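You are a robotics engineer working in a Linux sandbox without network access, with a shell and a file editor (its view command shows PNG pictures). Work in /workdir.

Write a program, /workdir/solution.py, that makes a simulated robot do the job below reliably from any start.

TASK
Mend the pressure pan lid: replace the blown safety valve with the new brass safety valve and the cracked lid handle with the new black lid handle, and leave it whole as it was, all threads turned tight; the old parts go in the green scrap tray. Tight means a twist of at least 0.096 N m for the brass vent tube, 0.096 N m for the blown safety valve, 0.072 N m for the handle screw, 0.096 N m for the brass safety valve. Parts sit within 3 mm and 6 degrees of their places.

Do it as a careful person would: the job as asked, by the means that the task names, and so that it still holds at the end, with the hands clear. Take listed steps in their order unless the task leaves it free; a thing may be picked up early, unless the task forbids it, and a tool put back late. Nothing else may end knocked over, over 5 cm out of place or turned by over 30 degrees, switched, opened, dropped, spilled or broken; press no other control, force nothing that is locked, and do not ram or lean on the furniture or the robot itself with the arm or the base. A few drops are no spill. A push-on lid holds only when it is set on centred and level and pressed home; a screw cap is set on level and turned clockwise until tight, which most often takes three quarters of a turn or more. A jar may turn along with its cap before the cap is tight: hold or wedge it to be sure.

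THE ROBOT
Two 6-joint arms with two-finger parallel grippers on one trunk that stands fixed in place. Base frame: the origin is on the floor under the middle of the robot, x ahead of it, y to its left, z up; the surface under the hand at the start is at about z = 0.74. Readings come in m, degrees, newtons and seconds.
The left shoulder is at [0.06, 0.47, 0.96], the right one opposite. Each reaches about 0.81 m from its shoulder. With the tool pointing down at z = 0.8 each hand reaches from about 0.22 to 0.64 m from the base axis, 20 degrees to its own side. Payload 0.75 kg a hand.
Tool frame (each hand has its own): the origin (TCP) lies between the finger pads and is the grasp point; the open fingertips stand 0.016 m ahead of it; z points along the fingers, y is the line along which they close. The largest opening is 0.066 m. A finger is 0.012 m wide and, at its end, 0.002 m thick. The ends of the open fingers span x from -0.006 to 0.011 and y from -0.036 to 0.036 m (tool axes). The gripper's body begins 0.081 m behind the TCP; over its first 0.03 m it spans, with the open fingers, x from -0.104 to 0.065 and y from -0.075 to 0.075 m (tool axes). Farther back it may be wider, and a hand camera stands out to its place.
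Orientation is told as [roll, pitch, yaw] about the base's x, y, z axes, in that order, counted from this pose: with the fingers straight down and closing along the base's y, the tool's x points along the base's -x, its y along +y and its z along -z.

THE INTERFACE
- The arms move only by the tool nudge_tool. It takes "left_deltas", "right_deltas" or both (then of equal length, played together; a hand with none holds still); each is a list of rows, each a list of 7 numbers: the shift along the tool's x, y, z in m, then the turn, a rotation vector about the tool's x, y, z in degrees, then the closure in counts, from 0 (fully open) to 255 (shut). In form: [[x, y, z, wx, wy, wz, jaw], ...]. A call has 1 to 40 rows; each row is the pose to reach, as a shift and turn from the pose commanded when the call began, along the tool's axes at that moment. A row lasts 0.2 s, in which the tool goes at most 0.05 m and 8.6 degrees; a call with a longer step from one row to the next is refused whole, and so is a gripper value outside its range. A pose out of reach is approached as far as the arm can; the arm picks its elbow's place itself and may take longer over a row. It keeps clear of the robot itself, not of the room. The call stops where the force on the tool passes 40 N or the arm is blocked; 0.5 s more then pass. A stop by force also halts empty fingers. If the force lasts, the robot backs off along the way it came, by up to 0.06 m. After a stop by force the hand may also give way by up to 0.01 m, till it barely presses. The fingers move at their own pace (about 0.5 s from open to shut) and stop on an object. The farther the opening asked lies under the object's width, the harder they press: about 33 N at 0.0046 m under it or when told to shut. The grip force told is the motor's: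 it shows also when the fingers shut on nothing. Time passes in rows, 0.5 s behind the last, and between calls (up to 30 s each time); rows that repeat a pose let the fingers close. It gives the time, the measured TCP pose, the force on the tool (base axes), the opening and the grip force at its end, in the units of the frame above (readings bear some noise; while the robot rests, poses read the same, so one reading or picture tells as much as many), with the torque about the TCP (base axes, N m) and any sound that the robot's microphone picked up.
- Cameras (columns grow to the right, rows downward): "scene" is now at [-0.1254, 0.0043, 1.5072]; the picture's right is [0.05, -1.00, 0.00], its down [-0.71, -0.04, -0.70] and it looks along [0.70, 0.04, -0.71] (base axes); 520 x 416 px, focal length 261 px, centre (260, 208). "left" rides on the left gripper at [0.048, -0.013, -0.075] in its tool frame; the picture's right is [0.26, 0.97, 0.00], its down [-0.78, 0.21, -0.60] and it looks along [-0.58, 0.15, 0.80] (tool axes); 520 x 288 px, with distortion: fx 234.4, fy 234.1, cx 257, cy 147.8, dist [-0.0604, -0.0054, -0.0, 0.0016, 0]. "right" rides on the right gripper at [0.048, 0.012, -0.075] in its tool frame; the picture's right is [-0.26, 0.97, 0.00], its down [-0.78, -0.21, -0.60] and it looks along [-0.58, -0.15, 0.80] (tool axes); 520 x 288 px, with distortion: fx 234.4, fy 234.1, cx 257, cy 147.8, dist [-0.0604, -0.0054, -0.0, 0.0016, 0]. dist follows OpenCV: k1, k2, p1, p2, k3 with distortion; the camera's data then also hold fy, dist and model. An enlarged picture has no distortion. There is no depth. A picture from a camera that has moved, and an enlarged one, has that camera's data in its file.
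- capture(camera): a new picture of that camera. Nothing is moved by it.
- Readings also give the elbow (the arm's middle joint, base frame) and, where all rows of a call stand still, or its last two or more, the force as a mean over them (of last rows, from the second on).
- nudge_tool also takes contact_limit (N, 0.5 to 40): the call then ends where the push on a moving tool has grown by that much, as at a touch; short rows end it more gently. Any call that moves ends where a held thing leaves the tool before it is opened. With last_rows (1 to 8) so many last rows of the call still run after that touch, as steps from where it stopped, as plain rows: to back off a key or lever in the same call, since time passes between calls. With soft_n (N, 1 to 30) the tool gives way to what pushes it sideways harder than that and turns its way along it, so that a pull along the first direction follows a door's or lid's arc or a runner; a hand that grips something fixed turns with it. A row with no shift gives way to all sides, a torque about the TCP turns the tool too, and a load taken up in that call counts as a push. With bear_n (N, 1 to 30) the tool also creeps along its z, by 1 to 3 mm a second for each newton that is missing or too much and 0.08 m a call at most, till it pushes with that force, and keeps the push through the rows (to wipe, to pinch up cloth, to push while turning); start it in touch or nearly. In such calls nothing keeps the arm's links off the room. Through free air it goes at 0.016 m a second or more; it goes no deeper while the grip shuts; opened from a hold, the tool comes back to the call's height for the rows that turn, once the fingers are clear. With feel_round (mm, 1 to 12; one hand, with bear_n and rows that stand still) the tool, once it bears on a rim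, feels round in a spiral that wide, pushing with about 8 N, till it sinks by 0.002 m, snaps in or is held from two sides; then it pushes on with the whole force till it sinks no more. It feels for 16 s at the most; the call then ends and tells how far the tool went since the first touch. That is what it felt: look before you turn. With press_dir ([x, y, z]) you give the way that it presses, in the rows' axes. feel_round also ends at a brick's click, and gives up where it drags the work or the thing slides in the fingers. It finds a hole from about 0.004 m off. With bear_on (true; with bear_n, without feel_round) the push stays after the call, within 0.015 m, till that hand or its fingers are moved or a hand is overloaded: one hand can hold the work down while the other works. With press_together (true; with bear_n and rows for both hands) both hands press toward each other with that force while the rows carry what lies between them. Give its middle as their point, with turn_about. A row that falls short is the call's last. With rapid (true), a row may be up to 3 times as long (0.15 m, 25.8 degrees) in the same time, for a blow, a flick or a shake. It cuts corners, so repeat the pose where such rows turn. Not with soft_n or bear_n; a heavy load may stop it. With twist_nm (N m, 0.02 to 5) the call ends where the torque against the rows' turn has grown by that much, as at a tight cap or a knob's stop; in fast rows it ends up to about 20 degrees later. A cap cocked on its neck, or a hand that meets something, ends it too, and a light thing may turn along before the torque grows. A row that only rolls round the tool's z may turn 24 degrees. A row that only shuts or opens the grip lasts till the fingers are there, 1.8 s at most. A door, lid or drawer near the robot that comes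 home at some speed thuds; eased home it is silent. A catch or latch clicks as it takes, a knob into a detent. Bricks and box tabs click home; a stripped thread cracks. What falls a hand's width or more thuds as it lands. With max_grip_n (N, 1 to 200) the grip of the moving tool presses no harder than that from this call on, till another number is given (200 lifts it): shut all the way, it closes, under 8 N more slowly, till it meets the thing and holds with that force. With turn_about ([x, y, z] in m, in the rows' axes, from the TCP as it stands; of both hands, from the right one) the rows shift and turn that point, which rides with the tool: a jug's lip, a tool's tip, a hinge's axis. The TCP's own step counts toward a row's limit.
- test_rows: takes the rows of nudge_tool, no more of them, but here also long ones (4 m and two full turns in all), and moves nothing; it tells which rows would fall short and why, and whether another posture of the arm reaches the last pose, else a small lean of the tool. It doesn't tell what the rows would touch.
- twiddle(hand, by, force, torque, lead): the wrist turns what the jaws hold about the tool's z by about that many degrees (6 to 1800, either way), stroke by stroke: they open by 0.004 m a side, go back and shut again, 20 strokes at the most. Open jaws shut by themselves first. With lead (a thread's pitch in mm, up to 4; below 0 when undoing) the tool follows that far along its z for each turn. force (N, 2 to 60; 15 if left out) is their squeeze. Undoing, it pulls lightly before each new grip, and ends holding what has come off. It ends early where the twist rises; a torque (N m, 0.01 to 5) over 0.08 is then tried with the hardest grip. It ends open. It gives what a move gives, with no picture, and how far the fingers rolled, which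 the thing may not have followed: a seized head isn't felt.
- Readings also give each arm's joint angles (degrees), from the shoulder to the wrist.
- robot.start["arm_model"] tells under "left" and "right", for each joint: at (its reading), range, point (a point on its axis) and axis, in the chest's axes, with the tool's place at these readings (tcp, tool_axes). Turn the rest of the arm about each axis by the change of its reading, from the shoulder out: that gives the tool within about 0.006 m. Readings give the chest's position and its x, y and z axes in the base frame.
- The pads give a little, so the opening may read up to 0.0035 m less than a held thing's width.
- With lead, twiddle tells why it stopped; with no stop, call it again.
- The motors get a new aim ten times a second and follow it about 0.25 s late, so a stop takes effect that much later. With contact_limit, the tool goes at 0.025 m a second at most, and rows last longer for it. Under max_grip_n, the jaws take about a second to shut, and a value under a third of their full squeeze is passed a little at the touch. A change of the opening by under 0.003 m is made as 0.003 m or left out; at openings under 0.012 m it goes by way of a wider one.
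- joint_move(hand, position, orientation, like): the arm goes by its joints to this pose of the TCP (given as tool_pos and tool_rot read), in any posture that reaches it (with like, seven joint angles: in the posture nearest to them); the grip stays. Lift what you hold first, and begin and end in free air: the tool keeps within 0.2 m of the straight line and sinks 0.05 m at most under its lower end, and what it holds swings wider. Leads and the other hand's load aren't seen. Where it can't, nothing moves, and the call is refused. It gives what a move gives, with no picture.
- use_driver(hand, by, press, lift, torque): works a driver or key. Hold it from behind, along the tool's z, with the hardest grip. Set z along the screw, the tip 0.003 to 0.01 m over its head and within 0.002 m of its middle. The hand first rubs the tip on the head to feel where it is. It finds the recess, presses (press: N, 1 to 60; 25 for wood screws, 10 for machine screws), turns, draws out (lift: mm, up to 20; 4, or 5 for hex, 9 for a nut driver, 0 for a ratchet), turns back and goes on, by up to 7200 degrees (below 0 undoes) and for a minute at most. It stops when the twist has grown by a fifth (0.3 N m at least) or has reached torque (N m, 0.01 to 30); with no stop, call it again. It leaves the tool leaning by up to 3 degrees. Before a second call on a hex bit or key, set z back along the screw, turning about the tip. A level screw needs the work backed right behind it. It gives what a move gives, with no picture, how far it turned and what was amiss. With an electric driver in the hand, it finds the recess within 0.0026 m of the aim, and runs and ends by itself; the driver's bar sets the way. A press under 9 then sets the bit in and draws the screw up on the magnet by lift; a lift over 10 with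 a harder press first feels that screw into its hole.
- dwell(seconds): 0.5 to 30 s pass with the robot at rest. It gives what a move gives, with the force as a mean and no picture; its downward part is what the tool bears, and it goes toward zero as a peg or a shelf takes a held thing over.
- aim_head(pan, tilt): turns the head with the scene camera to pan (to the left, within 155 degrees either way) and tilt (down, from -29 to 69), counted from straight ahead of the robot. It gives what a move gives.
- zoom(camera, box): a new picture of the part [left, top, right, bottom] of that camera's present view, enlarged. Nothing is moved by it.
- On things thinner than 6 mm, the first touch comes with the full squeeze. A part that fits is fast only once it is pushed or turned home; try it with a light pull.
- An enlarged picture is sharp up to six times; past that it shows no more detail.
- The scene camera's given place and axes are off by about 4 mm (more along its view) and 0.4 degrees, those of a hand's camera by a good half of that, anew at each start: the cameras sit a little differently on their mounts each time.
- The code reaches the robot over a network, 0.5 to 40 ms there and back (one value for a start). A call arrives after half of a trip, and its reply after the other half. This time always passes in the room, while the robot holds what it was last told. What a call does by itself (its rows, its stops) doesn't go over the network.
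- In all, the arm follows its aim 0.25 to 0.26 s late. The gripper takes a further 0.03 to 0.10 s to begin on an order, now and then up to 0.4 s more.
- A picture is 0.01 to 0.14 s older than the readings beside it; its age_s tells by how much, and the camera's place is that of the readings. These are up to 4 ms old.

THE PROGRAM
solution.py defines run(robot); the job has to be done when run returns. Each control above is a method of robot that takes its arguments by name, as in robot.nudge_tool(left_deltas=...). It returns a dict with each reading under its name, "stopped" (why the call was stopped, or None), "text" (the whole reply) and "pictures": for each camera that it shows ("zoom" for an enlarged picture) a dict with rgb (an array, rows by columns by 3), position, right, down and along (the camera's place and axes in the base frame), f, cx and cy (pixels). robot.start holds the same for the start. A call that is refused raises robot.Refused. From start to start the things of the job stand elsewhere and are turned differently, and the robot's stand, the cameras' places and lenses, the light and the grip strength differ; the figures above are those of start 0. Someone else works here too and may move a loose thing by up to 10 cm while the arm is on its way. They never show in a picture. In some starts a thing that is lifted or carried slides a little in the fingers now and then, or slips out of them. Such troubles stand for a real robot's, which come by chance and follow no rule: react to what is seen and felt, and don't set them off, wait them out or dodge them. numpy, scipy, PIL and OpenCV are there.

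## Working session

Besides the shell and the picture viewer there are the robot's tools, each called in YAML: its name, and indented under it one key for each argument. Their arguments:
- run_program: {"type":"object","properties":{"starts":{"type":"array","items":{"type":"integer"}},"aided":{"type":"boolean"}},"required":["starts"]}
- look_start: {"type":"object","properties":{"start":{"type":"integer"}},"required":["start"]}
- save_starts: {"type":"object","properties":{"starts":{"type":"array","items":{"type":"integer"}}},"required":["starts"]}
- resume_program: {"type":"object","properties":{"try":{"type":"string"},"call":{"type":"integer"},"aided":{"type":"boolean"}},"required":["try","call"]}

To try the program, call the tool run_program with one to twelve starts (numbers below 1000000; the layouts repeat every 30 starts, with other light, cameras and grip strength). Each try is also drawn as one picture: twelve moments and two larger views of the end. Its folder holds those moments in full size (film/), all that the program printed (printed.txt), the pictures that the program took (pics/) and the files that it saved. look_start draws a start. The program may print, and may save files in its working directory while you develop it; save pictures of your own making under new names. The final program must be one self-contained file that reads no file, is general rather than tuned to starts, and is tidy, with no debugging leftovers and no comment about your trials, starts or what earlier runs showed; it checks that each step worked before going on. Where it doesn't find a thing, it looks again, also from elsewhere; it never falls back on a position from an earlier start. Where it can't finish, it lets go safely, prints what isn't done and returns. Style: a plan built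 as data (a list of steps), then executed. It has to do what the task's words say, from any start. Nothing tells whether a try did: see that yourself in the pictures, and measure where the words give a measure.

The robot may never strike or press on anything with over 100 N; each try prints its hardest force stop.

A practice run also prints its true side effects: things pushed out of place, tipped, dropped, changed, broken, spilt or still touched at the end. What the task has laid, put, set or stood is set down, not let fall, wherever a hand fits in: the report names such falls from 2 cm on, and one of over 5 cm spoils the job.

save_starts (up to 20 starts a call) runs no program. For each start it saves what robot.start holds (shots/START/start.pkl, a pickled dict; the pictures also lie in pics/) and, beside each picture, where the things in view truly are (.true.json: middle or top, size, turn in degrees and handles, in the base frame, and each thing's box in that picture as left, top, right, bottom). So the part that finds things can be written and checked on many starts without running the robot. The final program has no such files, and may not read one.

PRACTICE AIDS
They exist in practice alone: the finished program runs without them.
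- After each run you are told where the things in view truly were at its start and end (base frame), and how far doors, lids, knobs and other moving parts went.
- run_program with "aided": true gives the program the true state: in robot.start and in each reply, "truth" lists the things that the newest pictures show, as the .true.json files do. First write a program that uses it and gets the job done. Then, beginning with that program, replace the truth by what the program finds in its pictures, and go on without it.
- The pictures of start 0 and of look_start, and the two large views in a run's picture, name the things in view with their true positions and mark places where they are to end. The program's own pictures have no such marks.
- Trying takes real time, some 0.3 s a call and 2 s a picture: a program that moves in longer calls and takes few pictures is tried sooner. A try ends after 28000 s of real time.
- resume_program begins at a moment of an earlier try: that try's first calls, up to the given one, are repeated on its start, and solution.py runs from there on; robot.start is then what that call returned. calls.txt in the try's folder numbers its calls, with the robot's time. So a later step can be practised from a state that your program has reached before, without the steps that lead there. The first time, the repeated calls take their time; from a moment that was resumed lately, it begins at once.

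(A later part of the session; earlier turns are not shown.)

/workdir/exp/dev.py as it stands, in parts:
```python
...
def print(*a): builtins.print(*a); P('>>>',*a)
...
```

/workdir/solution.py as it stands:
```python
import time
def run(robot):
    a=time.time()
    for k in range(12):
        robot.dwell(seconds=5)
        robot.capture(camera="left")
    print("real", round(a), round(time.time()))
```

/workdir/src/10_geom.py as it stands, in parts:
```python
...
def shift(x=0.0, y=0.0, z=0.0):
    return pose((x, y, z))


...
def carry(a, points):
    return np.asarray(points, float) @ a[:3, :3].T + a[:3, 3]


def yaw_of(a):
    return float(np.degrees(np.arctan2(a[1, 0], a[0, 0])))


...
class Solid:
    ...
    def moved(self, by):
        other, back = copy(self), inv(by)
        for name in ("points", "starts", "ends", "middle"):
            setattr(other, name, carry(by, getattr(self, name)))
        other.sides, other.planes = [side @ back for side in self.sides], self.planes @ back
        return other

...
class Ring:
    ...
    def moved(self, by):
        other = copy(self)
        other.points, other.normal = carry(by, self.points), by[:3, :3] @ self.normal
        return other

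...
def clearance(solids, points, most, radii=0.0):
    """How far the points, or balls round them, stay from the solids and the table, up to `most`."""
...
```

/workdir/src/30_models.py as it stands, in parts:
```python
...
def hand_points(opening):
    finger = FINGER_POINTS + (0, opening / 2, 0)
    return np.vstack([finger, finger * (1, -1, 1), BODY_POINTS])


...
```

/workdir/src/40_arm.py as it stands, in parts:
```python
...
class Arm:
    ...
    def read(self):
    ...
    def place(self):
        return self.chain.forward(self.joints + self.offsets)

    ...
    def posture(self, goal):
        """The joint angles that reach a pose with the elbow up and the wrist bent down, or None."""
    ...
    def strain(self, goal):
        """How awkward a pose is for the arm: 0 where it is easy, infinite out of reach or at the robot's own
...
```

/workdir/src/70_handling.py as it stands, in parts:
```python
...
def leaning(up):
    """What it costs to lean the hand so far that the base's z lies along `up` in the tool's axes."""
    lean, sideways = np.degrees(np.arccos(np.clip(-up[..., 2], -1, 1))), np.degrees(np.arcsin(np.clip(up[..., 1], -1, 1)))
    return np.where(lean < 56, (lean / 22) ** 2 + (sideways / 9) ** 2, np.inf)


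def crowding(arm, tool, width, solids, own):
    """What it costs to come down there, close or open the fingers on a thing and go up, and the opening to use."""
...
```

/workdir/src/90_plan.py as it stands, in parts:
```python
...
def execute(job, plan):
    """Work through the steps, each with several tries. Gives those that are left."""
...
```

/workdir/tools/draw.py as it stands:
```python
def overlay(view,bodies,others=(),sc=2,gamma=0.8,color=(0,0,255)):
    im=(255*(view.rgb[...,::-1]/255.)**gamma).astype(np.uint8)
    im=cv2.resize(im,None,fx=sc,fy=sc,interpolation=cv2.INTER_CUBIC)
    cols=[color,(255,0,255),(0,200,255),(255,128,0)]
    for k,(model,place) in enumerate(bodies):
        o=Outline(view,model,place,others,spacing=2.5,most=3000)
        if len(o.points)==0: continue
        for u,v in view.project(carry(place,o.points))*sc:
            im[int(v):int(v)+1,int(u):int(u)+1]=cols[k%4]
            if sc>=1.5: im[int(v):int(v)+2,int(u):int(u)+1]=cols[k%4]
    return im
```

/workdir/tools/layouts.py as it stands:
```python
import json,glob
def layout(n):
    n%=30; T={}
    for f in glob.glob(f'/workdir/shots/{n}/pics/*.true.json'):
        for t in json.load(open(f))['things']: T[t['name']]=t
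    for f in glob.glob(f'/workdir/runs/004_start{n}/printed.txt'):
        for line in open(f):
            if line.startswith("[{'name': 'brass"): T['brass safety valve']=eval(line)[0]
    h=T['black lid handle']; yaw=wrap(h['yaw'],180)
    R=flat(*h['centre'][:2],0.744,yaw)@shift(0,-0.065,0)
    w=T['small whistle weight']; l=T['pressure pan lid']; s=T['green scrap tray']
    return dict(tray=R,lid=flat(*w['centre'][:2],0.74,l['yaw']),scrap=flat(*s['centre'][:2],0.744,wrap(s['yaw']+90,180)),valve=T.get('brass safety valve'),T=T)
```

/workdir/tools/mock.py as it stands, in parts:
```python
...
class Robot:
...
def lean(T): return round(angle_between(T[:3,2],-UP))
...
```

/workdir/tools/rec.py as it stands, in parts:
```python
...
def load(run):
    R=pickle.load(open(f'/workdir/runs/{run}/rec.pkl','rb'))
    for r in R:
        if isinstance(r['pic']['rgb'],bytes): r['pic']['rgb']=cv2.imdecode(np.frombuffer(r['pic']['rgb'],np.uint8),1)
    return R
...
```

```bash
cd /workdir; cat tools/mock.py; cat tools/mockdev.py; cat exp/opt.py; cat exp/watch.py; ls shots | head -50
```

```text
"""Kinematic mock: runs the plan with perception stubbed out. usage: mock.py layouts..."""
import glob,pickle,time,sys
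for f in sorted(glob.glob('/workdir/src/*.py')): exec(compile(open(f).read(),f,'exec'))
exec(open('/workdir/tools/layouts.py').read())
np.set_printoptions(precision=2,suppress=True,linewidth=200)
class Robot:
    class Refused(Exception): pass
    def __init__(s,n):
        s.start=pickle.load(open(f'/workdir/shots/{n}/start.pkl','rb')); s.now={k:v for k,v in s.start.items() if k!='pictures'}; s.t=0; s.calls=0; s.pics=0
    def nudge_tool(s,**k):
        side='left' if 'left_deltas' in k else 'right'; a=getattr(JOB,side); rows=np.array(k[side+'_deltas'])
        assert 1<=len(rows)<=40,len(rows)
        prev=np.eye(4); base=a.chain.forward(a.aim); q=a.aim
        for r in rows:
            T=pose(r[:3],turn(r[3:6])); d,ang=gap(prev,T); w=turn_of(prev[:3,:3].T@T[:3,:3]); prev=T
            if d>0.05 or (ang>8.6 and not(ang<=24 and np.linalg.norm(w[:2])<0.05 and d<1e-4)): raise RuntimeError(('step too long',d,ang,w))
            c=a.chain.solve(base@T,q); q=c
            j=a.joints if 'j' not in dir() else j
            j=np.clip(j,c-LEAD_UP,c+LEAD_DOWN)
        T=a.chain.forward(j); s.t+=0.2*len(rows)+0.5; s.calls+=1
        s.now[side+'_tool_pos']=T[:3,3]; s.now[side+'_tool_rot']=Rotation.from_matrix(T[:3,:3]@DOWNWARD).as_euler('xyz',degrees=True)
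        s.now[side+'_joint angles']=np.insert(j,2,0)
        lead=(c-j)[:3]; wr=a.chain.walk(j)[1][4]
        s.now[side+'_wrist_force']=np.linalg.lstsq(-np.degrees(a.chain.slopes(j,wr)[:3,:3]).T,lead/SOFTNESS[:3]/(1 if a.touching else 2),rcond=None)[0]
        jaw=rows[-1][6]; s.now[side+'_opening']=np.interp(-jaw,[-255,-210,-200,-150,-80,0],[0,11.8,14,26.9,45.1,66.1])*MM
        if jaw==255: s.now[side+'_opening']=WIDTH[side]
        s.now['stopped']='twist' if 'twist_nm' in k else None
        return dict(s.now)
WIDTH={}
def views(s,point,*spans): JOB.link.robot.pics+=len(spans); return [None]*len(spans)
Arm.views=views; Arm.calibrate=lambda s:None
def sight(s,arm,views,base,point,without=None): arm.learnt_at=arm.joints; base.viewer=arm; return True
def refit(s,arm,views,thing,slacks): thing.viewer=arm; thing.seen=True; return True
Bench.sight=sight; Bench.refit=refit
Job.lid_follows=lambda *a:False
SIGN=[1]
def slots(*a): return None
def turn_between(a,b): return 0 if SIGN[0]>0 else -36
_mw=Job.wrench
def wr(s,part,sign,needed): SIGN[0]=sign; return _mw(s,part,sign,needed)
Job.wrench=wr
def locate(s,b):
    s.park(s.left); s.park(s.right)
    l=LAY[{'lid':'lid','repair tray':'tray','scrap tray':'scrap'}[b.name]].copy(); l[2,3]=0.74; b.seat=l
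def map_table(s):
    x=s.tray.place[0,3]; s.edges=np.array([[-1,0,x-0.23],[0,1,-s.tray.place[1,3]-0.22],[1,0,-x-0.2]])
def search(s,t):
    v=LAY['valve'] or dict(centre=(0.45,0.57,0.749),yaw=0,tilt=0)
    R=turn((0,0,v['yaw']))@turn((v['tilt'],0,0)); t.seat=pose(np.array(v['centre'])-R@(0,0,0.0025)+(0,0,0.0005),R); t.lost=False
Job.locate=locate; Job.map_table=map_table; Job.search=search
_seize=Hands.seize
def lean(T): return round(angle_between(T[:3,2],-UP))
def seize(s,arm,thing,c):
    WIDTH[arm.side]=c.grip.width-0.0013; T=thing.place@c.grip.tool
    if V: print('   take',arm.side,thing.name,'cost %.1f'%c.cost,'lean',lean(T),'open',round(c.opening*1e3),'tip',carry(c.grip.tool,TIP)*1e3,'q',arm.posture(T).round())
    _seize(s,arm,thing,c)
Hands.seize=seize
_put=Hands.put
def put(s,arm,thing,spot,c):
    T=spot.place(c.seat)@inv(thing.seat)
    if V: print('   put',arm.side,thing.name,spot.holder and spot.holder.name,c.seat[:3,3]*1e3,round(yaw_of(c.seat)),'cost %.1f'%c.cost,'lean',lean(T),'open',round(c.opening*1e3),'q',arm.posture(T).round())
    else: print(' ',thing.name.split()[0]+thing.name.split()[-1][0],'%.0f/%d'%(c.cost,lean(T)),end='')
    _put(s,arm,thing,spot,c)
Hands.put=put
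_eng=Job.engage
def eng(s,part,sign): WIDTH['left']=0.017 if part.kind is VALVES else 0.0077; return _eng(s,part,sign)
Job.engage=eng
V='-v' in sys.argv
for n in [int(a) for a in sys.argv[1:] if a[0]!='-']:
    LAY=layout(n); r=Robot(n); JOB=Job(r); t0=time.time(); print(n,end=' ')
    for st in PLAN:
        t=time.time(); L=JOB.lid.seat
        left=execute(JOB,[st])
        if st.skill is Job.pull_in: print('drag',((JOB.lid.seat-L)[:2,3]*1e3).round(),round(yaw_of(JOB.lid.seat)-yaw_of(L)),end=' ')
        if V: print(st.text,'sim',round(r.t),'calls',r.calls,'pics',r.pics,'cpu %.1f'%(time.time()-t))
        if left: print('FAILED',st.text); break
    print(' sim',round(r.t),'cpu',round(time.time()-t0))
"""The mock with the dev wrappers on top, through run(), to catch crashes in dev code."""
import os,sys; os.makedirs('/tmp/md',exist_ok=True); os.chdir('/tmp/md')
src=open('/workdir/tools/mock.py').read().split("_seize=Hands.seize")[0]; exec(src)
class FV: id=0; camera=np.eye(4)
Arm.views=lambda s,point,*spans:[FV()]*len(spans)
_mz=Hands.seize
def seize(s,arm,thing,c): WIDTH[arm.side]=c.grip.width-0.0013; _mz(s,arm,thing,c)
Hands.seize=seize
_me=Job.engage
def eng(s,part,sign): WIDTH['left']=0.017 if part.kind is VALVES else 0.0077; return _me(s,part,sign)
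Job.engage=eng
for f in ('dev','watch','opt'): exec(compile(open(f'/workdir/exp/{f}.py').read(),f,'exec'))
LAST[0]=(1,1,0)
_ji=Job.__init__
class Hold(list):
    def __getattr__(s,k): return getattr(s[0],k)
JOB=Hold([None])
n=int(sys.argv[1]); LAY=layout(n); run(Robot(n))
STOP_AT[0]=None; MAX_SETBACKS[0]=10; DEADLINE[0]=7200
DROPS.update({(0.489, 0.092): ('inner screw', 'lid', (0, 130, 50)), (0.454, 0.114): ('guard', 'repair tray', (40, -20, 60)), (0.426, 0.061): ('new valve', 'lid', (50, 40, 75)),
              (0.475, 0.166): 'side', (0.437, 0.14): 'tight', (0.424, 0.125): 'tight', (0.516, 0.139): 'tight'})

# ---- finder logging and drop tests
_locate=Finder.locate
def _lc(s,b):
    FITS.clear(); _locate(s,b); P('located',b.name,b.seat[:3,3]*1e3,'y%.1f'%yaw_of(b.seat),np.round(np.array(FITS)*100),true_of(b))
Finder.locate=_lc
logged(Finder,'map_table',lambda s,o,n:('edges',(s.edges*1e3).round().tolist()))
logged(Finder,'guesses',lambda s,o,n,view,thing,postures,middle,half:('  guesses',view.id,middle[:2]*1e3,' '.join('%.2f@%d,%d'%(a,*(p[:2]*1e3)) for a,p in sorted(o,key=lambda g:-g[0])[:3])))
_ident=Finder.identify
def _id(s,t,point):
    LOOKS.append(dict(n=N(),f='identify',state=state(s),thing=t.name,point=point)); FITS.clear(); ok=_ident(s,t,point)
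    P(' identify',t.name,point*1e3,'%.2f'%ok.score,*((carry(ok.place,t.kind.middle)*1e3,'t%d'%angle_between(ok.place[:3,2],UP)) if ok.score else ()),'TRUE',[(np.round(np.array(v['centre'])*1e3).tolist(),v['tilt']) for v in TRUTH.get(TRUE_NAME[t.name],(0,[]))[1]]); return ok
Finder.identify=_id
_search=Finder.search
def _se(s,t):
    P('SEARCH',t.name,[ (np.round(np.array(v['centre'])*1e3).tolist(),v['tilt']) for v in TRUTH.get(TRUE_NAME[t.name],(0,[]))[1]]); _search(s,t); P('FOUND',t.name,ref(t.holder),carry(t.place,t.kind.middle)*1e3,'t%d'%angle_between(t.place[:3,2],UP))
Finder.search=_se
DROPS={}
def which():
    if 'small whistle weight' not in TRUTH or not DROPS: return None
    c=np.array(TRUTH['small whistle weight'][1][0]['centre'][:2])
    return next((v for k,v in DROPS.items() if np.linalg.norm(c-k)<0.004),None)
DROP=[None]
_put2=Hands.put
def _pd(s,arm,thing,spot,c):
    if DROP[0] and DROP[0][0]==thing.name:
        _,base,at=DROP[0]; DROP[0]=None; where=carry(s.things[base].place,np.array(at)*MM)
        s.travel(arm,pose(where-thing.focus)@arm.place); P('DROP TEST',thing.name); arm.grip(arm.opening+0.02); arm.grip(0.0)
    _put2(s,arm,thing,spot,c)
Hands.put=_pd
def extra(job): DROP[0]=which()
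_put3=Hands.put
def _pd3(s,arm,thing,spot,c):
    if SIDE[0] and thing.name=='new handle':
        SIDE[0]=False; want=s.tray.place@shift(-144.4*MM,45*MM,12*MM); about=carry(want,(0.112,0,0.044))
        want=twist(np.r_[0,0,0,want[:3,0]*-42],about)@want
        s.travel(arm,want@inv(thing.seat)); P('SIDE TEST'); arm.grip(0.06); arm.plumb(arm.height()+0.05); arm.grip(0.0)
    _put3(s,arm,thing,spot,c)
Hands.put=_pd3
_undo=Job.undo
def _ud(s,part):
    if part.kind is SCREWS and part.name in TIGHT and s.stands(part) and part.wound>=part.full:
        TIGHT.discard(part.name); P('TIGHTNESS TEST',part.name); s.wrench(part,-1,2); s.wrench(part,1,5); part.wound=part.full; P('TIGHTNESS END',true_of(part))
    _undo(s,part)
Job.undo=_ud
SIDE=[False]; TIGHT=set()
def extra(job):
    w=which(); P('EXPERIMENT',w)
    if w=='side': SIDE[0]=True
    elif w=='tight': TIGHT.update(('inner screw','outer screw'))
    else: DROP[0]=w
0
1
10
11
12
13
14
15
16
17
18
19
2
3
4
5
6
7
8
9
```

```bash
cd /workdir; cat exp/dev.py; cat mk.sh; cat tools/rp.py; ls runs | tail -40
```

```text
# ======== dev only
import pickle,time as _time,traceback,base64,builtins
np.set_printoptions(precision=1,suppress=True,linewidth=200)
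CALLS=[]; PICS={}; LOOKS=[]; STATES={}; TRUTH={}; BASE=[0]; JOB=[None]; T0=_time.time(); LOG=open('log.txt','w')
def N(): return BASE[0]+len(CALLS)
def P(*a): builtins.print('#%d'%N(),*a,file=LOG); LOG.flush()
def print(*a): builtins.print(*a); P('>>>',*a)
def tw(a,b,about=(0,0,0)): return twist_of(inv(a)@b,np.array(about,float))*[1e3,1e3,1e3,1,1,1]
def note(truth):
    for t in truth or []:
        if 'centre' in t and not(t['name']=='pressure pan lid' and t['centre'][2]>0.84):
            TRUTH.setdefault(t['name'],{})
    for name in {t['name'] for t in truth or [] if 'centre' in t}:
        TRUTH[name]=(N(),[t for t in truth if t['name']==name and 'centre' in t])
TRUE_NAME={'lid':'pressure pan lid','repair tray':'repair tray','scrap tray':'green scrap tray','cracked handle':'cracked lid handle','guard':'steel hand guard','inner screw':'handle screw','outer screw':'handle screw','blown valve':'blown safety valve','new valve':'brass safety valve','new handle':'black lid handle','screwdriver':'cross screwdriver'}
def true_of(thing):
    n,ts=TRUTH.get(TRUE_NAME[thing.name]) or (0,[])
    if not ts or N()-n>4: return ''
    pts=carry(thing.place,np.vstack([p.points for p in thing.kind.model])); mid=(pts.min(0)+pts.max(0))/2
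    t=min(ts,key=lambda t:np.linalg.norm(np.array(t['centre'])-mid))
    return 'TRUE %s y%d t%d'%(' '.join('%d'%round(x*1e3) for x in t['centre']),t['yaw'],t['tilt'])
_call=Link.call
def _spy(s,control,**k):
    try: r=_call(s,control,**k)
    except s.robot.Refused as e: P('REFUSED',control,e); raise
    CALLS.append(dict(control=control,args=k,reply={a:v for a,v in r.items() if a not in('pictures','text')}))
    note(r.get('truth'))
    if r.get('stopped'): P('STOPPED',r['stopped'])
    extra=[l for l in r.get('text','').split('\n') if any(w in l for w in('sound','heard','microph'))]
    if extra: P('SOUND',extra)
    for c,p in r.get('pictures',{}).items():
        if control in('capture','zoom'):
            p['id']=N(); PICS[N()]=dict(p,rgb=cv2.imencode('.jpg',np.asarray(p['rgb']),[cv2.IMWRITE_JPEG_QUALITY,96,cv2.IMWRITE_JPEG_SAMPLING_FACTOR,cv2.IMWRITE_JPEG_SAMPLING_FACTOR_444])[1].tobytes(),cam=k['camera'])
    return r
Link.call=_spy
_vi=View.__init__
def _v(s,picture,camera=None): _vi(s,picture,camera); s.id=picture.get('id')
View.__init__=_v
def ref(x): return None if x is None else getattr(x,'side',None) or x.name
ARMF=('offsets','doubt','learnt_at','mount','jaw','aim','touching','calibrated','shunned')
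def state(job):
    return pickle.dumps(dict(call=N(),now={k:v for k,v in job.link.now.items() if k not in('pictures','text','truth','arm_model')},
        arms=[{n:getattr(a,n) for n in ARMF} for a in job.arms],
        things={n:{k:(ref(v) if k in('holder','viewer') else [(ref(h),x) for h,x in v] if k=='hints' else v) for k,v in t.__dict__.items() if k not in('kind','post')} for n,t in job.things.items()},
        job={k:v for k,v in job.__dict__.items() if isinstance(v,(np.ndarray,float,int,str,tuple)) and k not in('arms','bases')}))
def restore(job,blob,now=False):
    S=pickle.loads(blob); by=lambda n: None if n is None else job.things.get(n) or getattr(job,n)
    if now: job.link.now=S['now']
    for a,d in zip(job.arms,S['arms']): a.__dict__.update(d); a.read()
    for n,d in S['things'].items(): job.things[n].__dict__.update({k:(by(v) if k in('holder','viewer') else [(by(h),x) for h,x in v] if k=='hints' else v) for k,v in d.items()})
    job.__dict__.update(S['job']); return S
def begin_of(robot):
    st={k:v for k,v in robot.start.items() if k not in('pictures','text')}
    st['pictures']={c:dict(p,rgb=np.zeros_like(np.asarray(p['rgb']))[...,:1].astype(bool).astype(np.uint8)) for c,p in robot.start['pictures'].items()}
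    for p in st['pictures'].values(): p['shape']=p.pop('rgb').shape[:2]
    return st
def with_pictures(st):
    return dict(st,pictures={c:dict(p,rgb=np.zeros((*p['shape'],3),np.uint8)) for c,p in st['pictures'].items()})
BEGIN={}
def dump():
    pickle.dump(dict(calls=CALLS,base=BASE[0],looks=LOOKS,states=STATES,begin=BEGIN),open('calls.pkl','wb')); pickle.dump(PICS,open('pics.pkl','wb'))
LAST=[None]
_fa=find_any
def find_any(*a):
    out=_fa(*a); LAST[0]=(out[0].score,out[0].count,out[1]); return out
_sight=Bench.sight
def _s(s,arm,views,base,point,without=None):
    LOOKS.append(dict(n=N(),f='sight',state=state(s),arm=arm.side,views=[(v.id,v.camera) for v in views],thing=base.name,point=point,without=ref(without)))
    old=inv(arm.place)@base.place; about=carry(inv(base.place),point); t=_time.time()
    ok=_sight(s,arm,views,base,point,without); LOOKS[-1].update(after=state(s),score=LAST[0][0])
    P('  sight',arm.side[0],base.name,'%.2f n%d w%d'%LAST[0],tw(old,inv(arm.place)@base.place,about),'offs',arm.offsets,'at %d %d y%.1f'%(*(base.place[:2,3]*1e3).round(),yaw_of(base.place)),true_of(base),'%.1fs'%(_time.time()-t)); return ok
Bench.sight=_s
_refit=Bench.refit
def _r(s,arm,views,thing,slacks):
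    LOOKS.append(dict(n=N(),f='refit',state=state(s),arm=arm.side,views=[(v.id,v.camera) for v in views],thing=thing.name,slacks=slacks))
    old=thing.place; ok=_refit(s,arm,views,thing,slacks); LOOKS[-1].update(after=state(s),score=LAST[0][0])
    fr=arm.place if thing.holder is arm else thing.holder.place if thing.holder else np.eye(4)
    P('  refit',arm.side[0],thing.name,'%.2f n%d w%d'%LAST[0],'moved',twist_of(inv(fr)@thing.place@inv(old)@fr,carry(inv(fr)@old,thing.kind.focus))*[1e3,1e3,1e3,1,1,1],'on',ref(thing.holder),thing.seat[:3,3]*1e3,'y%d t%d'%(yaw_of(thing.seat),angle_between(thing.place[:3,2],UP)),true_of(thing)); return ok
Bench.refit=_r
def logged(cls,name,fmt):
    f=getattr(cls,name)
    def g(s,*a,**k):
        n=N(); out=f(s,*a,**k); P(*fmt(s,out,N()-n,*a,**k)); return out
    setattr(cls,name,g)
logged(Arm,'settle',lambda s,o,n,goal,point=TIP,**k:('    settle',n,s.miss(goal,point)*[1e3,1e3,1e3,1,1,1]))
logged(Arm,'line_up',lambda s,o,n,goal,point=TIP,**k:('    line_up',n,s.miss(goal,point)*[1e3,1e3,1e3,1,1,1]))
logged(Arm,'plumb',lambda s,o,n,level,point=TIP:('    plumb off %.1f'%((s.height(point)-level)*1e3),'F',s.force))
logged(Arm,'sink',lambda s,o,n,level,point=TIP,*a,**k:('    sink',n,'left %.1f'%(o*1e3),'xyz',carry(s.place,point)*1e3,'F',s.force))
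logged(Arm,'grip',lambda s,o,n,opening:('    grip',s.side[0],opening,'%.1f'%(o*1e3),s.link.now[s.side+'_grip_force']))
logged(Arm,'bear',lambda s,o,n,newtons=0:('    bear',newtons,'xyz',carry(s.place,TIP)*1e3,'F',s.force))
logged(Arm,'roll',lambda s,o,n,degrees,pace=23.5,**k:('    roll %.1f'%degrees,k,'q %.1f'%s.joints[5],'T %.3f'%s.torque,'op %.1f'%(s.opening*1e3)))
logged(Arm,'strokes',lambda s,o,n,starts,end:('    strokes',len(starts),'%.0f'%starts[0],end,'xyz',carry(s.place,TIP)*1e3,'F',s.force,'op %.1f T %.2f'%(s.opening*1e3,s.torque),'real',round(_time.time()-T0)))
logged(Arm,'calibrate',lambda s,o,n:('calibrated',s.side,s.mount[:3,3]*1e3))
logged(Bench,'travel',lambda s,o,n,arm,goal,opening=None:('   travel',arm.side[0],n,'to',carry(goal,TIP)*1e3,'miss',arm.miss(goal,TIP)*[1e3,1e3,1e3,1,1,1]))
logged(Job,'wrench',lambda s,o,n,part,sign,needed:('  WRENCHED',part.name,sign,'calls',n,'wound %d'%part.wound,true_of(part)))
_tb=turn_between
def turn_between(a,b):
    o=_tb(a,b); P('  turn_between',o); return o
logged(Job,'trim',lambda s,o,n,arm,thing:('  trimmed',n,tw(s.lid.place,thing.place,thing.kind.foot)))
logged(Job,'set_down',lambda s,o,n,arm,thing:('  SET DOWN',thing.name,n,ref(thing.holder),thing.lost))
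logged(Job,'straighten',lambda s,o,n,arm,thing:('  STRAIGHTENED',thing.name,n,'%.1f'%(s.misfit(thing)*1e3)))
logged(Job,'mount',lambda s,o,n,thing:('  mounted',thing.name,n,'%.1f'%(s.misfit(thing)*1e3)))
logged(Job,'lid_follows',lambda s,o,n,*a:('  follows',o,[round(x,2) for x in FITS[-2:]]))
logged(Job,'engage',lambda s,o,n,part,sign:('  engage',n,'rise %.1f wound %d'%(part.rise*1e3,part.wound),'tip',carry(inv(s.lid.place)@s.left.place,TIP)*1e3-part.seat[:3,3]*[1e3,1e3,0]))
FITS=[]; _fit=fit
def fit(*a,**k):
    o=_fit(*a,**k); FITS.append(o.score); return o
def lean(T): return round(angle_between(T[:3,2],-UP))
_seize=Hands.seize
def _sz(s,arm,thing,c):
    T=thing.place@c.grip.tool; P(' TAKE',arm.side,thing.name,'cost %.1f'%c.cost,'lean',lean(T),'open',round(c.opening*1e3),'tip',carry(c.grip.tool,TIP)*1e3,'q',arm.posture(T).round()); _seize(s,arm,thing,c)
Hands.seize=_sz
_put=Hands.put
def _pt(s,arm,thing,spot,c):
    T=spot.place(c.seat)@inv(thing.seat); P(' PUT',arm.side,thing.name,ref(spot.holder),c.seat[:3,3]*1e3,round(yaw_of(c.seat)),'cost %.1f'%c.cost,'lean',lean(T),'open',round(c.opening*1e3),'q',arm.posture(T).round()); _put(s,arm,thing,spot,c)
Hands.put=_pt
class Halt(BaseException): pass
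STOP_AT=[None]; MAX_SETBACKS=[99]; DEADLINE=[1e9]
def guarded(f):
    def g(job):
        try: f(job)
        except (Trouble,job.link.robot.Refused): dump(); raise
        except Exception as e: STATES['t%d'%N()]=state(job); P('BUG',traceback.format_exc()); raise Trouble('BUG '+repr(e))
    return g
Job.recover=guarded(Job.recover)
def traced(i,step):
    def skill(job,*a):
        if i==STOP_AT[0] or _time.time()-T0>DEADLINE[0]: raise Halt()
        STATES.setdefault(i,state(job)); P('STEP',i,step.text,'t',job.link.now['t'],'real',round(_time.time()-T0))
        try: step.skill(job,*a)
        except Trouble:
            STATES['t%d'%N()]=state(job); MAX_SETBACKS[0]-=1; dump()
            if MAX_SETBACKS[0]<0: P(traceback.format_exc(limit=-3)); raise Halt()
            raise
        except (Halt,job.link.robot.Refused): raise
        except Exception as e:
            STATES['t%d'%N()]=state(job); MAX_SETBACKS[0]-=2; P('BUG',traceback.format_exc()); raise Trouble('BUG '+repr(e))
    return step._replace(skill=skill)
SAVED=None; FIRST=[0]
def run(robot):
    if SAVED: 
        robot.start.update({k:v for k,v in with_pictures(SAVED['begin']).items() if k in('arm_model','chest position','chest axes','pictures')})
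    BEGIN.update(SAVED['begin'] if SAVED else begin_of(robot)); note(robot.start.get('truth'))
    job=JOB[0]=Job(robot)
    if SAVED: BASE[0]=restore(job,SAVED['state'])['call']
    try:
        extra(job)
        left=execute(job,[traced(i,s) for i,s in enumerate(PLAN)][FIRST[0]:])
        leave(job)
        print('left:',[s.text for s in left][:1],'real',round(_time.time()-T0))
    except Halt: print('halted; real',round(_time.time()-T0))
    except Exception: P(traceback.format_exc()); print('CRASH',traceback.format_exc()[-200:])
    finally: STATES['end']=state(job); dump()
def extra(job): pass
#!/bin/bash
cat src/*.py exp/dev.py "$@" > solution.py; python3 -c "import ast;ast.parse(open('solution.py').read())"
"""Offline replay. from rp import *; R=Run('024_start5'); R.show(n)"""
import glob,sys,pickle,time,os
os.makedirs('/tmp/rp',exist_ok=True); _cwd=os.getcwd(); os.chdir('/tmp/rp')
for f in sorted(glob.glob('/workdir/src/*.py'))+['/workdir/exp/dev.py','/workdir/tools/draw.py']: exec(compile(open(f).read(),f,'exec'))
os.chdir(_cwd)
print=builtins.print
QUIET=[False]
def P(*a):
    if not QUIET[0]: builtins.print(*a)
class FakeRobot:
    class Refused(Exception): pass
    def __init__(s,start): s.start=start
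class Run:
    def __init__(s,name):
        s.D=pickle.load(open(f'/workdir/runs/{name}/calls.pkl','rb')); s.pics=pickle.load(open(f'/workdir/runs/{name}/pics.pkl','rb'))
        s.job=Job(FakeRobot(with_pictures(s.D['begin']))); s.looks=s.D['looks']
    def call(s,n): return s.D['calls'][n-1-s.D['base']]
    def picture(s,n):
        p=s.pics[n]; return dict(p,rgb=cv2.imdecode(np.frombuffer(p['rgb'],np.uint8),1))
    def look(s,n,f=None,k=0): return [l for l in s.looks if l['n']==n and f in(None,l['f'])][k]
    def at(s,l,after=False):
        restore(s.job,l['after' if after and 'after' in l else 'state'],True); arm=getattr(s.job,l['arm'])
        return arm,[View(s.picture(i),arm.place@arm.mount) for i,_ in l['views']]
    def drawn(s,n,sc=1.5,raw=False,which=None):
        l=[l for l in s.looks if l['n']==n][-1]; arm,views=s.at(l,True); out=[]
        for v in (views if which is None else [views[which]]):
            bodies=[(t.kind.model,t.place) for t in s.job.known()]
            out.append(cv2.resize(v.rgb[...,::-1],None,fx=sc,fy=sc,interpolation=cv2.INTER_CUBIC) if raw else overlay(v,bodies+[(fingers(arm.opening),arm.place)],[arm.in_view()],sc))
        return out
def save(name,ims,cols=2):
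    h=max(i.shape[0] for i in ims); w=max(i.shape[1] for i in ims); rows=-(-len(ims)//cols); out=np.zeros((rows*h,cols*w,3),np.uint8)
    for k,i in enumerate(ims): out[k//cols*h:k//cols*h+i.shape[0],k%cols*w:k%cols*w+i.shape[1]]=i
    cv2.imwrite(f'/workdir/view/{name}.png',out)
027_start5
028_start0
028_start1
028_start10
028_start11
028_start16
028_start2
028_start3
028_start4
028_start5
028_start7
028_start8
028_start9
029_start0
029_start1
029_start10
029_start11
029_start16
029_start2
029_start3
029_start4
029_start5
029_start7
029_start8
029_start9
030_start16
030_start30
030_start31
030_start32
030_start33
030_start34
030_start37
030_start41
030_start42
030_start47
030_start48
030_start8
031_start0
032_start0
033_start1
```

```bash
cd /workdir; cat tools/layouts.py; grep -n "new valve" runs/030_start47/log.txt | head -20; python3 - <<'E'
import json,glob
for f in glob.glob('/workdir/shots/17/*/*scene*.true.json')+glob.glob('/workdir/shots/17/*scene*.true.json'):
    d=json.load(open(f)); 
    for t in (d if isinstance(d,list) else d.get('things',d)): print(t)
E
ls shots/17 shots/17/*
```

```text
import json,glob
def layout(n):
    n%=30; T={}
    for f in glob.glob(f'/workdir/shots/{n}/pics/*.true.json'):
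        for t in json.load(open(f))['things']: T[t['name']]=t
    for f in glob.glob(f'/workdir/runs/004_start{n}/printed.txt'):
        for line in open(f):
            if line.startswith("[{'name': 'brass"): T['brass safety valve']=eval(line)[0]
    h=T['black lid handle']; yaw=wrap(h['yaw'],180)
    R=flat(*h['centre'][:2],0.744,yaw)@shift(0,-0.065,0)
    w=T['small whistle weight']; l=T['pressure pan lid']; s=T['green scrap tray']
    return dict(tray=R,lid=flat(*w['centre'][:2],0.74,l['yaw']),scrap=flat(*s['centre'][:2],0.744,wrap(s['yaw']+90,180)),valve=T.get('brass safety valve'),T=T)
17:#27 SEARCH new valve [([261.0, 336.0, 749.0], 90)]
30:#44  identify new valve [257.1 332.7 751. ] True [61. 59. 71. 71. 71. 71. 71. 70. 71. 71. 61. 60. 62. 63. 59. 71. 70. 70. 71. 70. 71. 71.] [257.5 330.2 749. ] t89 None TRUE 261 336 749 y-28 t90
31:#44 FOUND new valve None
535:#661 STEP 10 stand the new valve in its hole t 1095.5 real 2039
538:#667   refit l new valve 0.77 n289 w0 moved [ 2.2  0.1  0.1  0.7 -0.3  2.2] on None [260.8 332.6 749.1] y153 t90 TRUE 261 336 749 y-28 t90
539:#667  TAKE left new valve cost 11.5 lean 38 open 35 tip [4.9 2.8 6.2] q [ 63.  29. 132. -43.  52. -21.]
541:#670   refit l new valve 0.79 n366 w0 moved [-0.9  0.6 -0.  -0.4 -0.4 -1.9] on None [259.9 333.2 749.1] y151 t90 TRUE 261 336 749 y-28 t90
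543:#677   refit l new valve 0.78 n261 w0 moved [ 0.2 -0.1  0.   0.4  0.  -0.2] on None [260.2 333.1 749.1] y150 t90 TRUE 261 336 749 y-28 t90
545:#683   refit l new valve 0.79 n188 w0 moved [-0.2  0.   0.1  0.4 -0.1  0.6] on None [260.  333.1 749.2] y150 t91 TRUE 261 336 749 y-28 t90
547:#689   refit l new valve 0.85 n149 w0 moved [-0.3 -0.1 -0.  -0.1  0.1  0.3] on None [259.6 333.  749.2] y151 t91 TRUE 261 336 749 y-28 t90
555:#707 >>> Setback in 'stand the new valve in its hole': the fingers missed the new valve
559:#710 STEP 10 stand the new valve in its hole t 1163.1 real 2103
561:#713   refit l new valve 0.75 n338 w0 moved [ 0.4  0.2 -0.1 -0.5  0.6 -1.1] on None [260.1 333.2 749.1] y151 t90 TRUE 261 336 749 y-28 t90
562:#713  TAKE left new valve cost 11.4 lean 38 open 35 tip [4.9 2.8 6.2] q [ 63.  28. 133. -44.  51. -21.]
564:#716   refit l new valve 0.80 n370 w0 moved [-0.5  0.2  0.1  0.6 -0.8  1.7] on None [259.5 333.4 749.2] y151 t91 TRUE 261 336 749 y-28 t90
566:#723   refit l new valve 0.74 n341 w0 moved [ 0.1  0.1 -0.  -0.2 -0.1 -1.4] on None [259.7 333.4 749.2] y150 t91 TRUE 261 336 749 y-28 t90
568:#729   refit l new valve 0.70 n312 w0 moved [ 0.4 -0.   0.   0.4 -0.1  1.7] on None [260.  333.4 749.2] y151 t91 TRUE 261 336 749 y-28 t90
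570:#735   refit l new valve 0.76 n350 w0 moved [ 0.1  0.4 -0.2 -1.4  0.8 -1.2] on None [260.2 333.8 749. ] y153 t89 TRUE 261 336 749 y-28 t90
578:#750 >>> Setback in 'stand the new valve in its hole': the fingers missed the new valve
582:#753 STEP 10 stand the new valve in its hole t 1220.2 real 2158
{'name': 'pressure pan lid', 'centre': [0.413, 0.119, 0.76], 'size': [0.221, 0.198, 0.041], 'yaw': -100.0, 'tilt': 0, 'foot_top_z': [0.74, 0.781], 'box': [228, 158, 275, 195]}
{'name': 'black lid handle', 'centre': [0.46, 0.471, 0.773], 'size': [0.222, 0.031, 0.057], 'yaw': 0.0, 'tilt': 0, 'foot_top_z': [0.744, 0.801], 'box': [168, 138, 190, 173]}
{'name': 'steel hand guard', 'centre': [0.397, 0.032, 0.801], 'size': [0.046, 0.034, 0.022], 'yaw': -100.0, 'tilt': 0, 'foot_top_z': [0.79, 0.812], 'box': [265, 170, 277, 179]}
{'name': 'small whistle weight', 'centre': [0.415, 0.131, 0.802], 'size': [0.03, 0.03, 0.036], 'yaw': -100.0, 'tilt': 0, 'foot_top_z': [0.784, 0.82], 'box': [246, 164, 253, 173]}
{'name': 'brass safety valve', 'centre': [0.261, 0.336, 0.749], 'size': [0.021, 0.018, 0.019], 'yaw': -28.0, 'tilt': 90, 'foot_top_z': [0.74, 0.758]}
{'name': 'handle screw', 'centre': [0.4, 0.046, 0.785], 'size': [0.009, 0.009, 0.022], 'yaw': -100.0, 'tilt': 0, 'foot_top_z': [0.774, 0.796]}
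{'name': 'handle screw', 'centre': [0.396, 0.022, 0.785], 'size': [0.009, 0.009, 0.022], 'yaw': -100.0, 'tilt': 0, 'foot_top_z': [0.774, 0.796]}
{'name': 'cracked lid handle', 'centre': [0.39, -0.011, 0.769], 'size': [0.222, 0.031, 0.057], 'yaw': -100.0, 'tilt': 0, 'foot_top_z': [0.74, 0.797], 'box': [256, 169, 305, 191]}
{'name': 'scrap tray', 'top': [0.478, -0.244, 0.744], 'size': [0.152, 0.292], 'yaw': -98.0}
{'name': 'green scrap tray', 'centre': [0.478, -0.244, 0.755], 'size': [0.16, 0.3, 0.03], 'yaw': -98.0, 'tilt': 0, 'foot_top_z': [0.74, 0.77], 'box': [309, 144, 351, 202]}
{'name': 'cross screwdriver', 'centre': [0.461, 0.344, 0.759], 'size': [0.204, 0.034, 0.031], 'yaw': 0.0, 'tilt': 0, 'foot_top_z': [0.744, 0.775], 'handles': [[0.405, 0.344, 0.759]], 'box': [198, 148, 213, 180]}
{'name': 'repair tray', 'centre': [0.461, 0.406, 0.76], 'size': [0.22, 0.32, 0.04], 'yaw': -90.0, 'tilt': 0, 'foot_top_z': [0.74, 0.78], 'box': [162, 137, 223, 192]}
shots/17/start.pkl

shots/17:
pics
start.pkl

shots/17/pics:
000_left.json
000_left.png
000_left.true.json
000_right.json
000_right.png
000_right.true.json
000_scene.json
000_scene.png
000_scene.true.json
```

```bash
cd /workdir; cat > /tmp/w/m17.py <<'E'
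import sys
sys.argv=['x']
exec(open('/workdir/tools/mock.py').read())
n=17
LAY=layout(n); r=Robot(n); JOB=Job(r)
for st in PLAN[:2]: execute(JOB,[st])
j=JOB; t=j.things['new valve']; print(t.place.round(3)); print('tray',j.tray.place[:3,3],yaw_of(j.tray.place))
solids=j.solids(t); own=moved([p for p in VALVE if p.blocks],t.place)
res=[]
for g in t.kind.grips:
    T=t.place@g.tool
    if leaning(T[2,:3])<HOPELESS:
        for a in j.arms:
            s=a.strain(T); s2=a.strain(shift(0,0,0.05)@T)
            c=crowding(a,T,g.width,solids,own)
            body=carry(T,BODY_POINTS)
            res.append((a.side,lean(T),round(yaw_of(T)),round(float(leaning(T[2,:3])),1),round(s,1),round(s2,1),c,a.posture(T) is None,body[:,0].min().round(3),round(clearance(solids+own,carry(T,hand_points(g.width+2.5*MM)),MM,SWAY)*1e3,2),g.cost))
for x in res:
    if x[0]=='left': print(x)
E
timeout 200 python3 /tmp/w/m17.py 2>&1 | head -90
```

```text
[[ 0.88  0.   -0.47  0.26]
 [-0.47  0.   -0.88  0.34]
 [ 0.    1.    0.    0.75]
 [ 0.    0.    0.    1.  ]]
tray [0.46 0.41 0.74] 0.0
('left', 52, 35, 16.7, inf, inf, (inf, None), False, np.float64(0.128), np.float64(-22.8), 0.0)
('left', 52, 35, 16.7, inf, inf, (inf, None), False, np.float64(0.127), np.float64(-20.35), 0.4)
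('left', 52, 35, 16.7, inf, inf, (inf, None), False, np.float64(0.126), np.float64(-18.82), 1.0)
('left', 47, 41, 15.6, inf, inf, (inf, None), False, np.float64(0.119), np.float64(-10.74), 0.0)
('left', 47, 41, 15.6, inf, inf, (inf, None), False, np.float64(0.117), np.float64(-8.31), 0.4)
('left', 47, 41, 15.6, inf, inf, (inf, None), False, np.float64(0.116), np.float64(-6.75), 1.0)
('left', 41, 46, 14.7, inf, inf, (inf, None), False, np.float64(0.11), np.float64(-2.93), 0.0)
('left', 41, 46, 14.7, inf, inf, (inf, None), False, np.float64(0.108), np.float64(-0.56), 0.4)
('left', 41, 46, 14.7, inf, inf, (inf, None), False, np.float64(0.107), np.float64(0.99), 1.0)
('left', 37, 50, 13.9, inf, inf, (inf, None), True, np.float64(0.102), np.float64(-2.48), 0.0)
('left', 37, 50, 13.9, inf, inf, (inf, None), True, np.float64(0.101), np.float64(-0.22), 0.4)
('left', 37, 50, 13.9, inf, inf, (inf, None), True, np.float64(0.1), 1.0, 1.0)
('left', 33, 54, 13.4, inf, inf, (inf, None), True, np.float64(0.097), np.float64(-2.04), 0.0)
('left', 33, 54, 13.4, inf, inf, (inf, None), True, np.float64(0.095), np.float64(0.08), 0.4)
('left', 33, 54, 13.4, inf, inf, (inf, None), True, np.float64(0.094), 1.0, 1.0)
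('left', 31, 58, 13.1, inf, inf, (inf, None), True, np.float64(0.093), np.float64(-1.84), 0.0)
('left', 31, 58, 13.1, inf, inf, (inf, None), True, np.float64(0.091), np.float64(0.1), 0.4)
('left', 31, 58, 13.1, inf, inf, (inf, None), True, np.float64(0.09), 1.0, 1.0)
('left', 30, 62, 13.0, inf, inf, (inf, None), True, np.float64(0.091), np.float64(-1.55), 0.0)
('left', 30, 62, 13.0, inf, inf, (inf, None), True, np.float64(0.089), np.float64(0.19), 0.4)
('left', 30, 62, 13.0, inf, inf, (inf, None), True, np.float64(0.088), 1.0, 1.0)
('left', 31, 66, 13.1, inf, inf, (inf, None), True, np.float64(0.09), np.float64(-1.92), 0.0)
('left', 31, 66, 13.1, inf, inf, (inf, None), True, np.float64(0.089), np.float64(-0.43), 0.4)
('left', 31, 66, 13.1, inf, inf, (inf, None), True, np.float64(0.087), np.float64(0.75), 1.0)
('left', 33, 70, 13.4, inf, inf, (inf, None), True, np.float64(0.092), np.float64(-2.2), 0.0)
('left', 33, 70, 13.4, inf, inf, (inf, None), True, np.float64(0.09), np.float64(-0.97), 0.4)
('left', 33, 70, 13.4, inf, inf, (inf, None), True, np.float64(0.089), np.float64(0.06), 1.0)
('left', 37, 74, 13.9, inf, inf, (inf, None), False, np.float64(0.095), np.float64(-2.51), 0.0)
('left', 37, 74, 13.9, inf, inf, (inf, None), False, np.float64(0.094), np.float64(-1.57), 0.4)
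('left', 37, 74, 13.9, inf, inf, (inf, None), False, np.float64(0.092), np.float64(-0.7), 1.0)
('left', 41, 78, 14.7, inf, inf, (inf, None), False, np.float64(0.1), np.float64(-18.1), 0.0)
('left', 41, 78, 14.7, inf, inf, (inf, None), True, np.float64(0.099), np.float64(-17.46), 0.4)
('left', 41, 78, 14.7, inf, inf, (inf, None), True, np.float64(0.098), np.float64(-16.77), 1.0)
('left', 47, 83, 15.6, inf, inf, (inf, None), True, np.float64(0.107), np.float64(-33.93), 0.0)
('left', 47, 83, 15.6, inf, inf, (inf, None), True, np.float64(0.106), np.float64(-33.61), 0.4)
('left', 47, 83, 15.6, inf, inf, (inf, None), True, np.float64(0.105), np.float64(-33.11), 1.0)
('left', 52, 89, 16.7, inf, inf, (inf, None), True, np.float64(0.116), np.float64(-49.75), 0.0)
('left', 52, 89, 16.7, inf, inf, (inf, None), True, np.float64(0.114), np.float64(-49.75), 0.4)
('left', 52, 89, 16.7, inf, inf, (inf, None), True, np.float64(0.113), np.float64(-49.44), 1.0)
('left', 52, -91, 16.7, inf, inf, (inf, None), True, np.float64(0.117), np.float64(-22.8), 0.0)
('left', 52, -91, 16.7, inf, inf, (inf, None), True, np.float64(0.115), np.float64(-20.35), 0.4)
('left', 52, -91, 16.7, inf, inf, (inf, None), True, np.float64(0.114), np.float64(-18.82), 1.0)
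('left', 47, -97, 15.6, inf, inf, (inf, None), True, np.float64(0.112), np.float64(-10.74), 0.0)
('left', 47, -97, 15.6, inf, inf, (inf, None), True, np.float64(0.111), np.float64(-8.31), 0.4)
('left', 47, -97, 15.6, inf, inf, (inf, None), True, np.float64(0.11), np.float64(-6.75), 1.0)
('left', 41, -102, 14.7, inf, inf, (inf, None), False, np.float64(0.109), np.float64(-2.93), 0.0)
('left', 41, -102, 14.7, inf, inf, (inf, None), False, np.float64(0.108), np.float64(-0.56), 0.4)
('left', 41, -102, 14.7, inf, inf, (inf, None), False, np.float64(0.107), np.float64(0.99), 1.0)
('left', 37, -106, 13.9, inf, inf, (inf, None), False, np.float64(0.107), np.float64(-2.48), 0.0)
('left', 37, -106, 13.9, inf, inf, (inf, None), False, np.float64(0.106), np.float64(-0.22), 0.4)
('left', 37, -106, 13.9, inf, inf, (inf, None), False, np.float64(0.106), 1.0, 1.0)
('left', 33, -110, 13.4, inf, inf, (inf, None), True, np.float64(0.107), np.float64(-2.04), 0.0)
('left', 33, -110, 13.4, inf, inf, (inf, None), True, np.float64(0.106), np.float64(0.08), 0.4)
('left', 33, -110, 13.4, inf, inf, (inf, None), True, np.float64(0.106), 1.0, 1.0)
('left', 31, -114, 13.1, inf, inf, (inf, None), True, np.float64(0.108), np.float64(-1.84), 0.0)
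('left', 31, -114, 13.1, inf, inf, (inf, None), True, np.float64(0.108), np.float64(0.1), 0.4)
('left', 31, -114, 13.1, inf, inf, (inf, None), True, np.float64(0.108), 1.0, 1.0)
('left', 30, -118, 13.0, inf, inf, (inf, None), True, np.float64(0.111), np.float64(-1.55), 0.0)
('left', 30, -118, 13.0, inf, inf, (inf, None), True, np.float64(0.111), np.float64(0.19), 0.4)
('left', 30, -118, 13.0, inf, inf, (inf, None), True, np.float64(0.111), 1.0, 1.0)
('left', 31, -122, 13.1, inf, inf, (inf, None), True, np.float64(0.116), np.float64(-1.92), 0.0)
('left', 31, -122, 13.1, inf, inf, (inf, None), True, np.float64(0.116), np.float64(-0.43), 0.4)
('left', 31, -122, 13.1, inf, inf, (inf, None), True, np.float64(0.116), np.float64(0.75), 1.0)
('left', 33, -126, 13.4, inf, inf, (inf, None), True, np.float64(0.122), np.float64(-2.2), 0.0)
('left', 33, -126, 13.4, inf, inf, (inf, None), True, np.float64(0.122), np.float64(-0.97), 0.4)
('left', 33, -126, 13.4, inf, inf, (inf, None), True, np.float64(0.122), np.float64(0.06), 1.0)
('left', 37, -130, 13.9, inf, inf, (inf, None), True, np.float64(0.129), np.float64(-2.51), 0.0)
('left', 37, -130, 13.9, inf, inf, (inf, None), True, np.float64(0.13), np.float64(-1.57), 0.4)
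('left', 37, -130, 13.9, inf, inf, (inf, None), True, np.float64(0.13), np.float64(-0.7), 1.0)
('left', 41, -134, 14.7, inf, inf, (inf, None), False, np.float64(0.137), np.float64(-18.1), 0.0)
('left', 41, -134, 14.7, inf, inf, (inf, None), False, np.float64(0.138), np.float64(-17.46), 0.4)
('left', 41, -134, 14.7, inf, inf, (inf, None), False, np.float64(0.139), np.float64(-16.77), 1.0)
('left', 47, -139, 15.6, inf, inf, (inf, None), False, np.float64(0.147), np.float64(-33.93), 0.0)
('left', 47, -139, 15.6, inf, inf, (inf, None), False, np.float64(0.148), np.float64(-33.61), 0.4)
('left', 47, -139, 15.6, inf, inf, (inf, None), False, np.float64(0.148), np.float64(-33.11), 1.0)
('left', 52, -145, 16.7, inf, inf, (inf, None), False, np.float64(0.156), np.float64(-49.75), 0.0)
('left', 52, -145, 16.7, inf, inf, (inf, None), False, np.float64(0.158), np.float64(-49.75), 0.4)
('left', 52, -145, 16.7, inf, inf, (inf, None), False, np.float64(0.158), np.float64(-49.44), 1.0)
('left', 52, -145, 16.7, inf, inf, (inf, None), False, np.float64(0.152), np.float64(-22.8), 0.0)
('left', 52, -145, 16.7, inf, inf, (inf, None), False, np.float64(0.153), np.float64(-20.35), 0.4)
('left', 52, -145, 16.7, inf, inf, (inf, None), False, np.float64(0.154), np.float64(-18.82), 1.0)
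('left', 47, -139, 15.6, inf, inf, (inf, None), False, np.float64(0.16), np.float64(-10.74), 0.0)
('left', 47, -139, 15.6, inf, inf, (inf, None), False, np.float64(0.162), np.float64(-8.31), 0.4)
('left', 47, -139, 15.6, inf, inf, (inf, None), False, np.float64(0.162), np.float64(-6.75), 1.0)
('left', 41, -134, 14.7, inf, inf, (inf, None), False, np.float64(0.168), np.float64(-2.93), 0.0)
```

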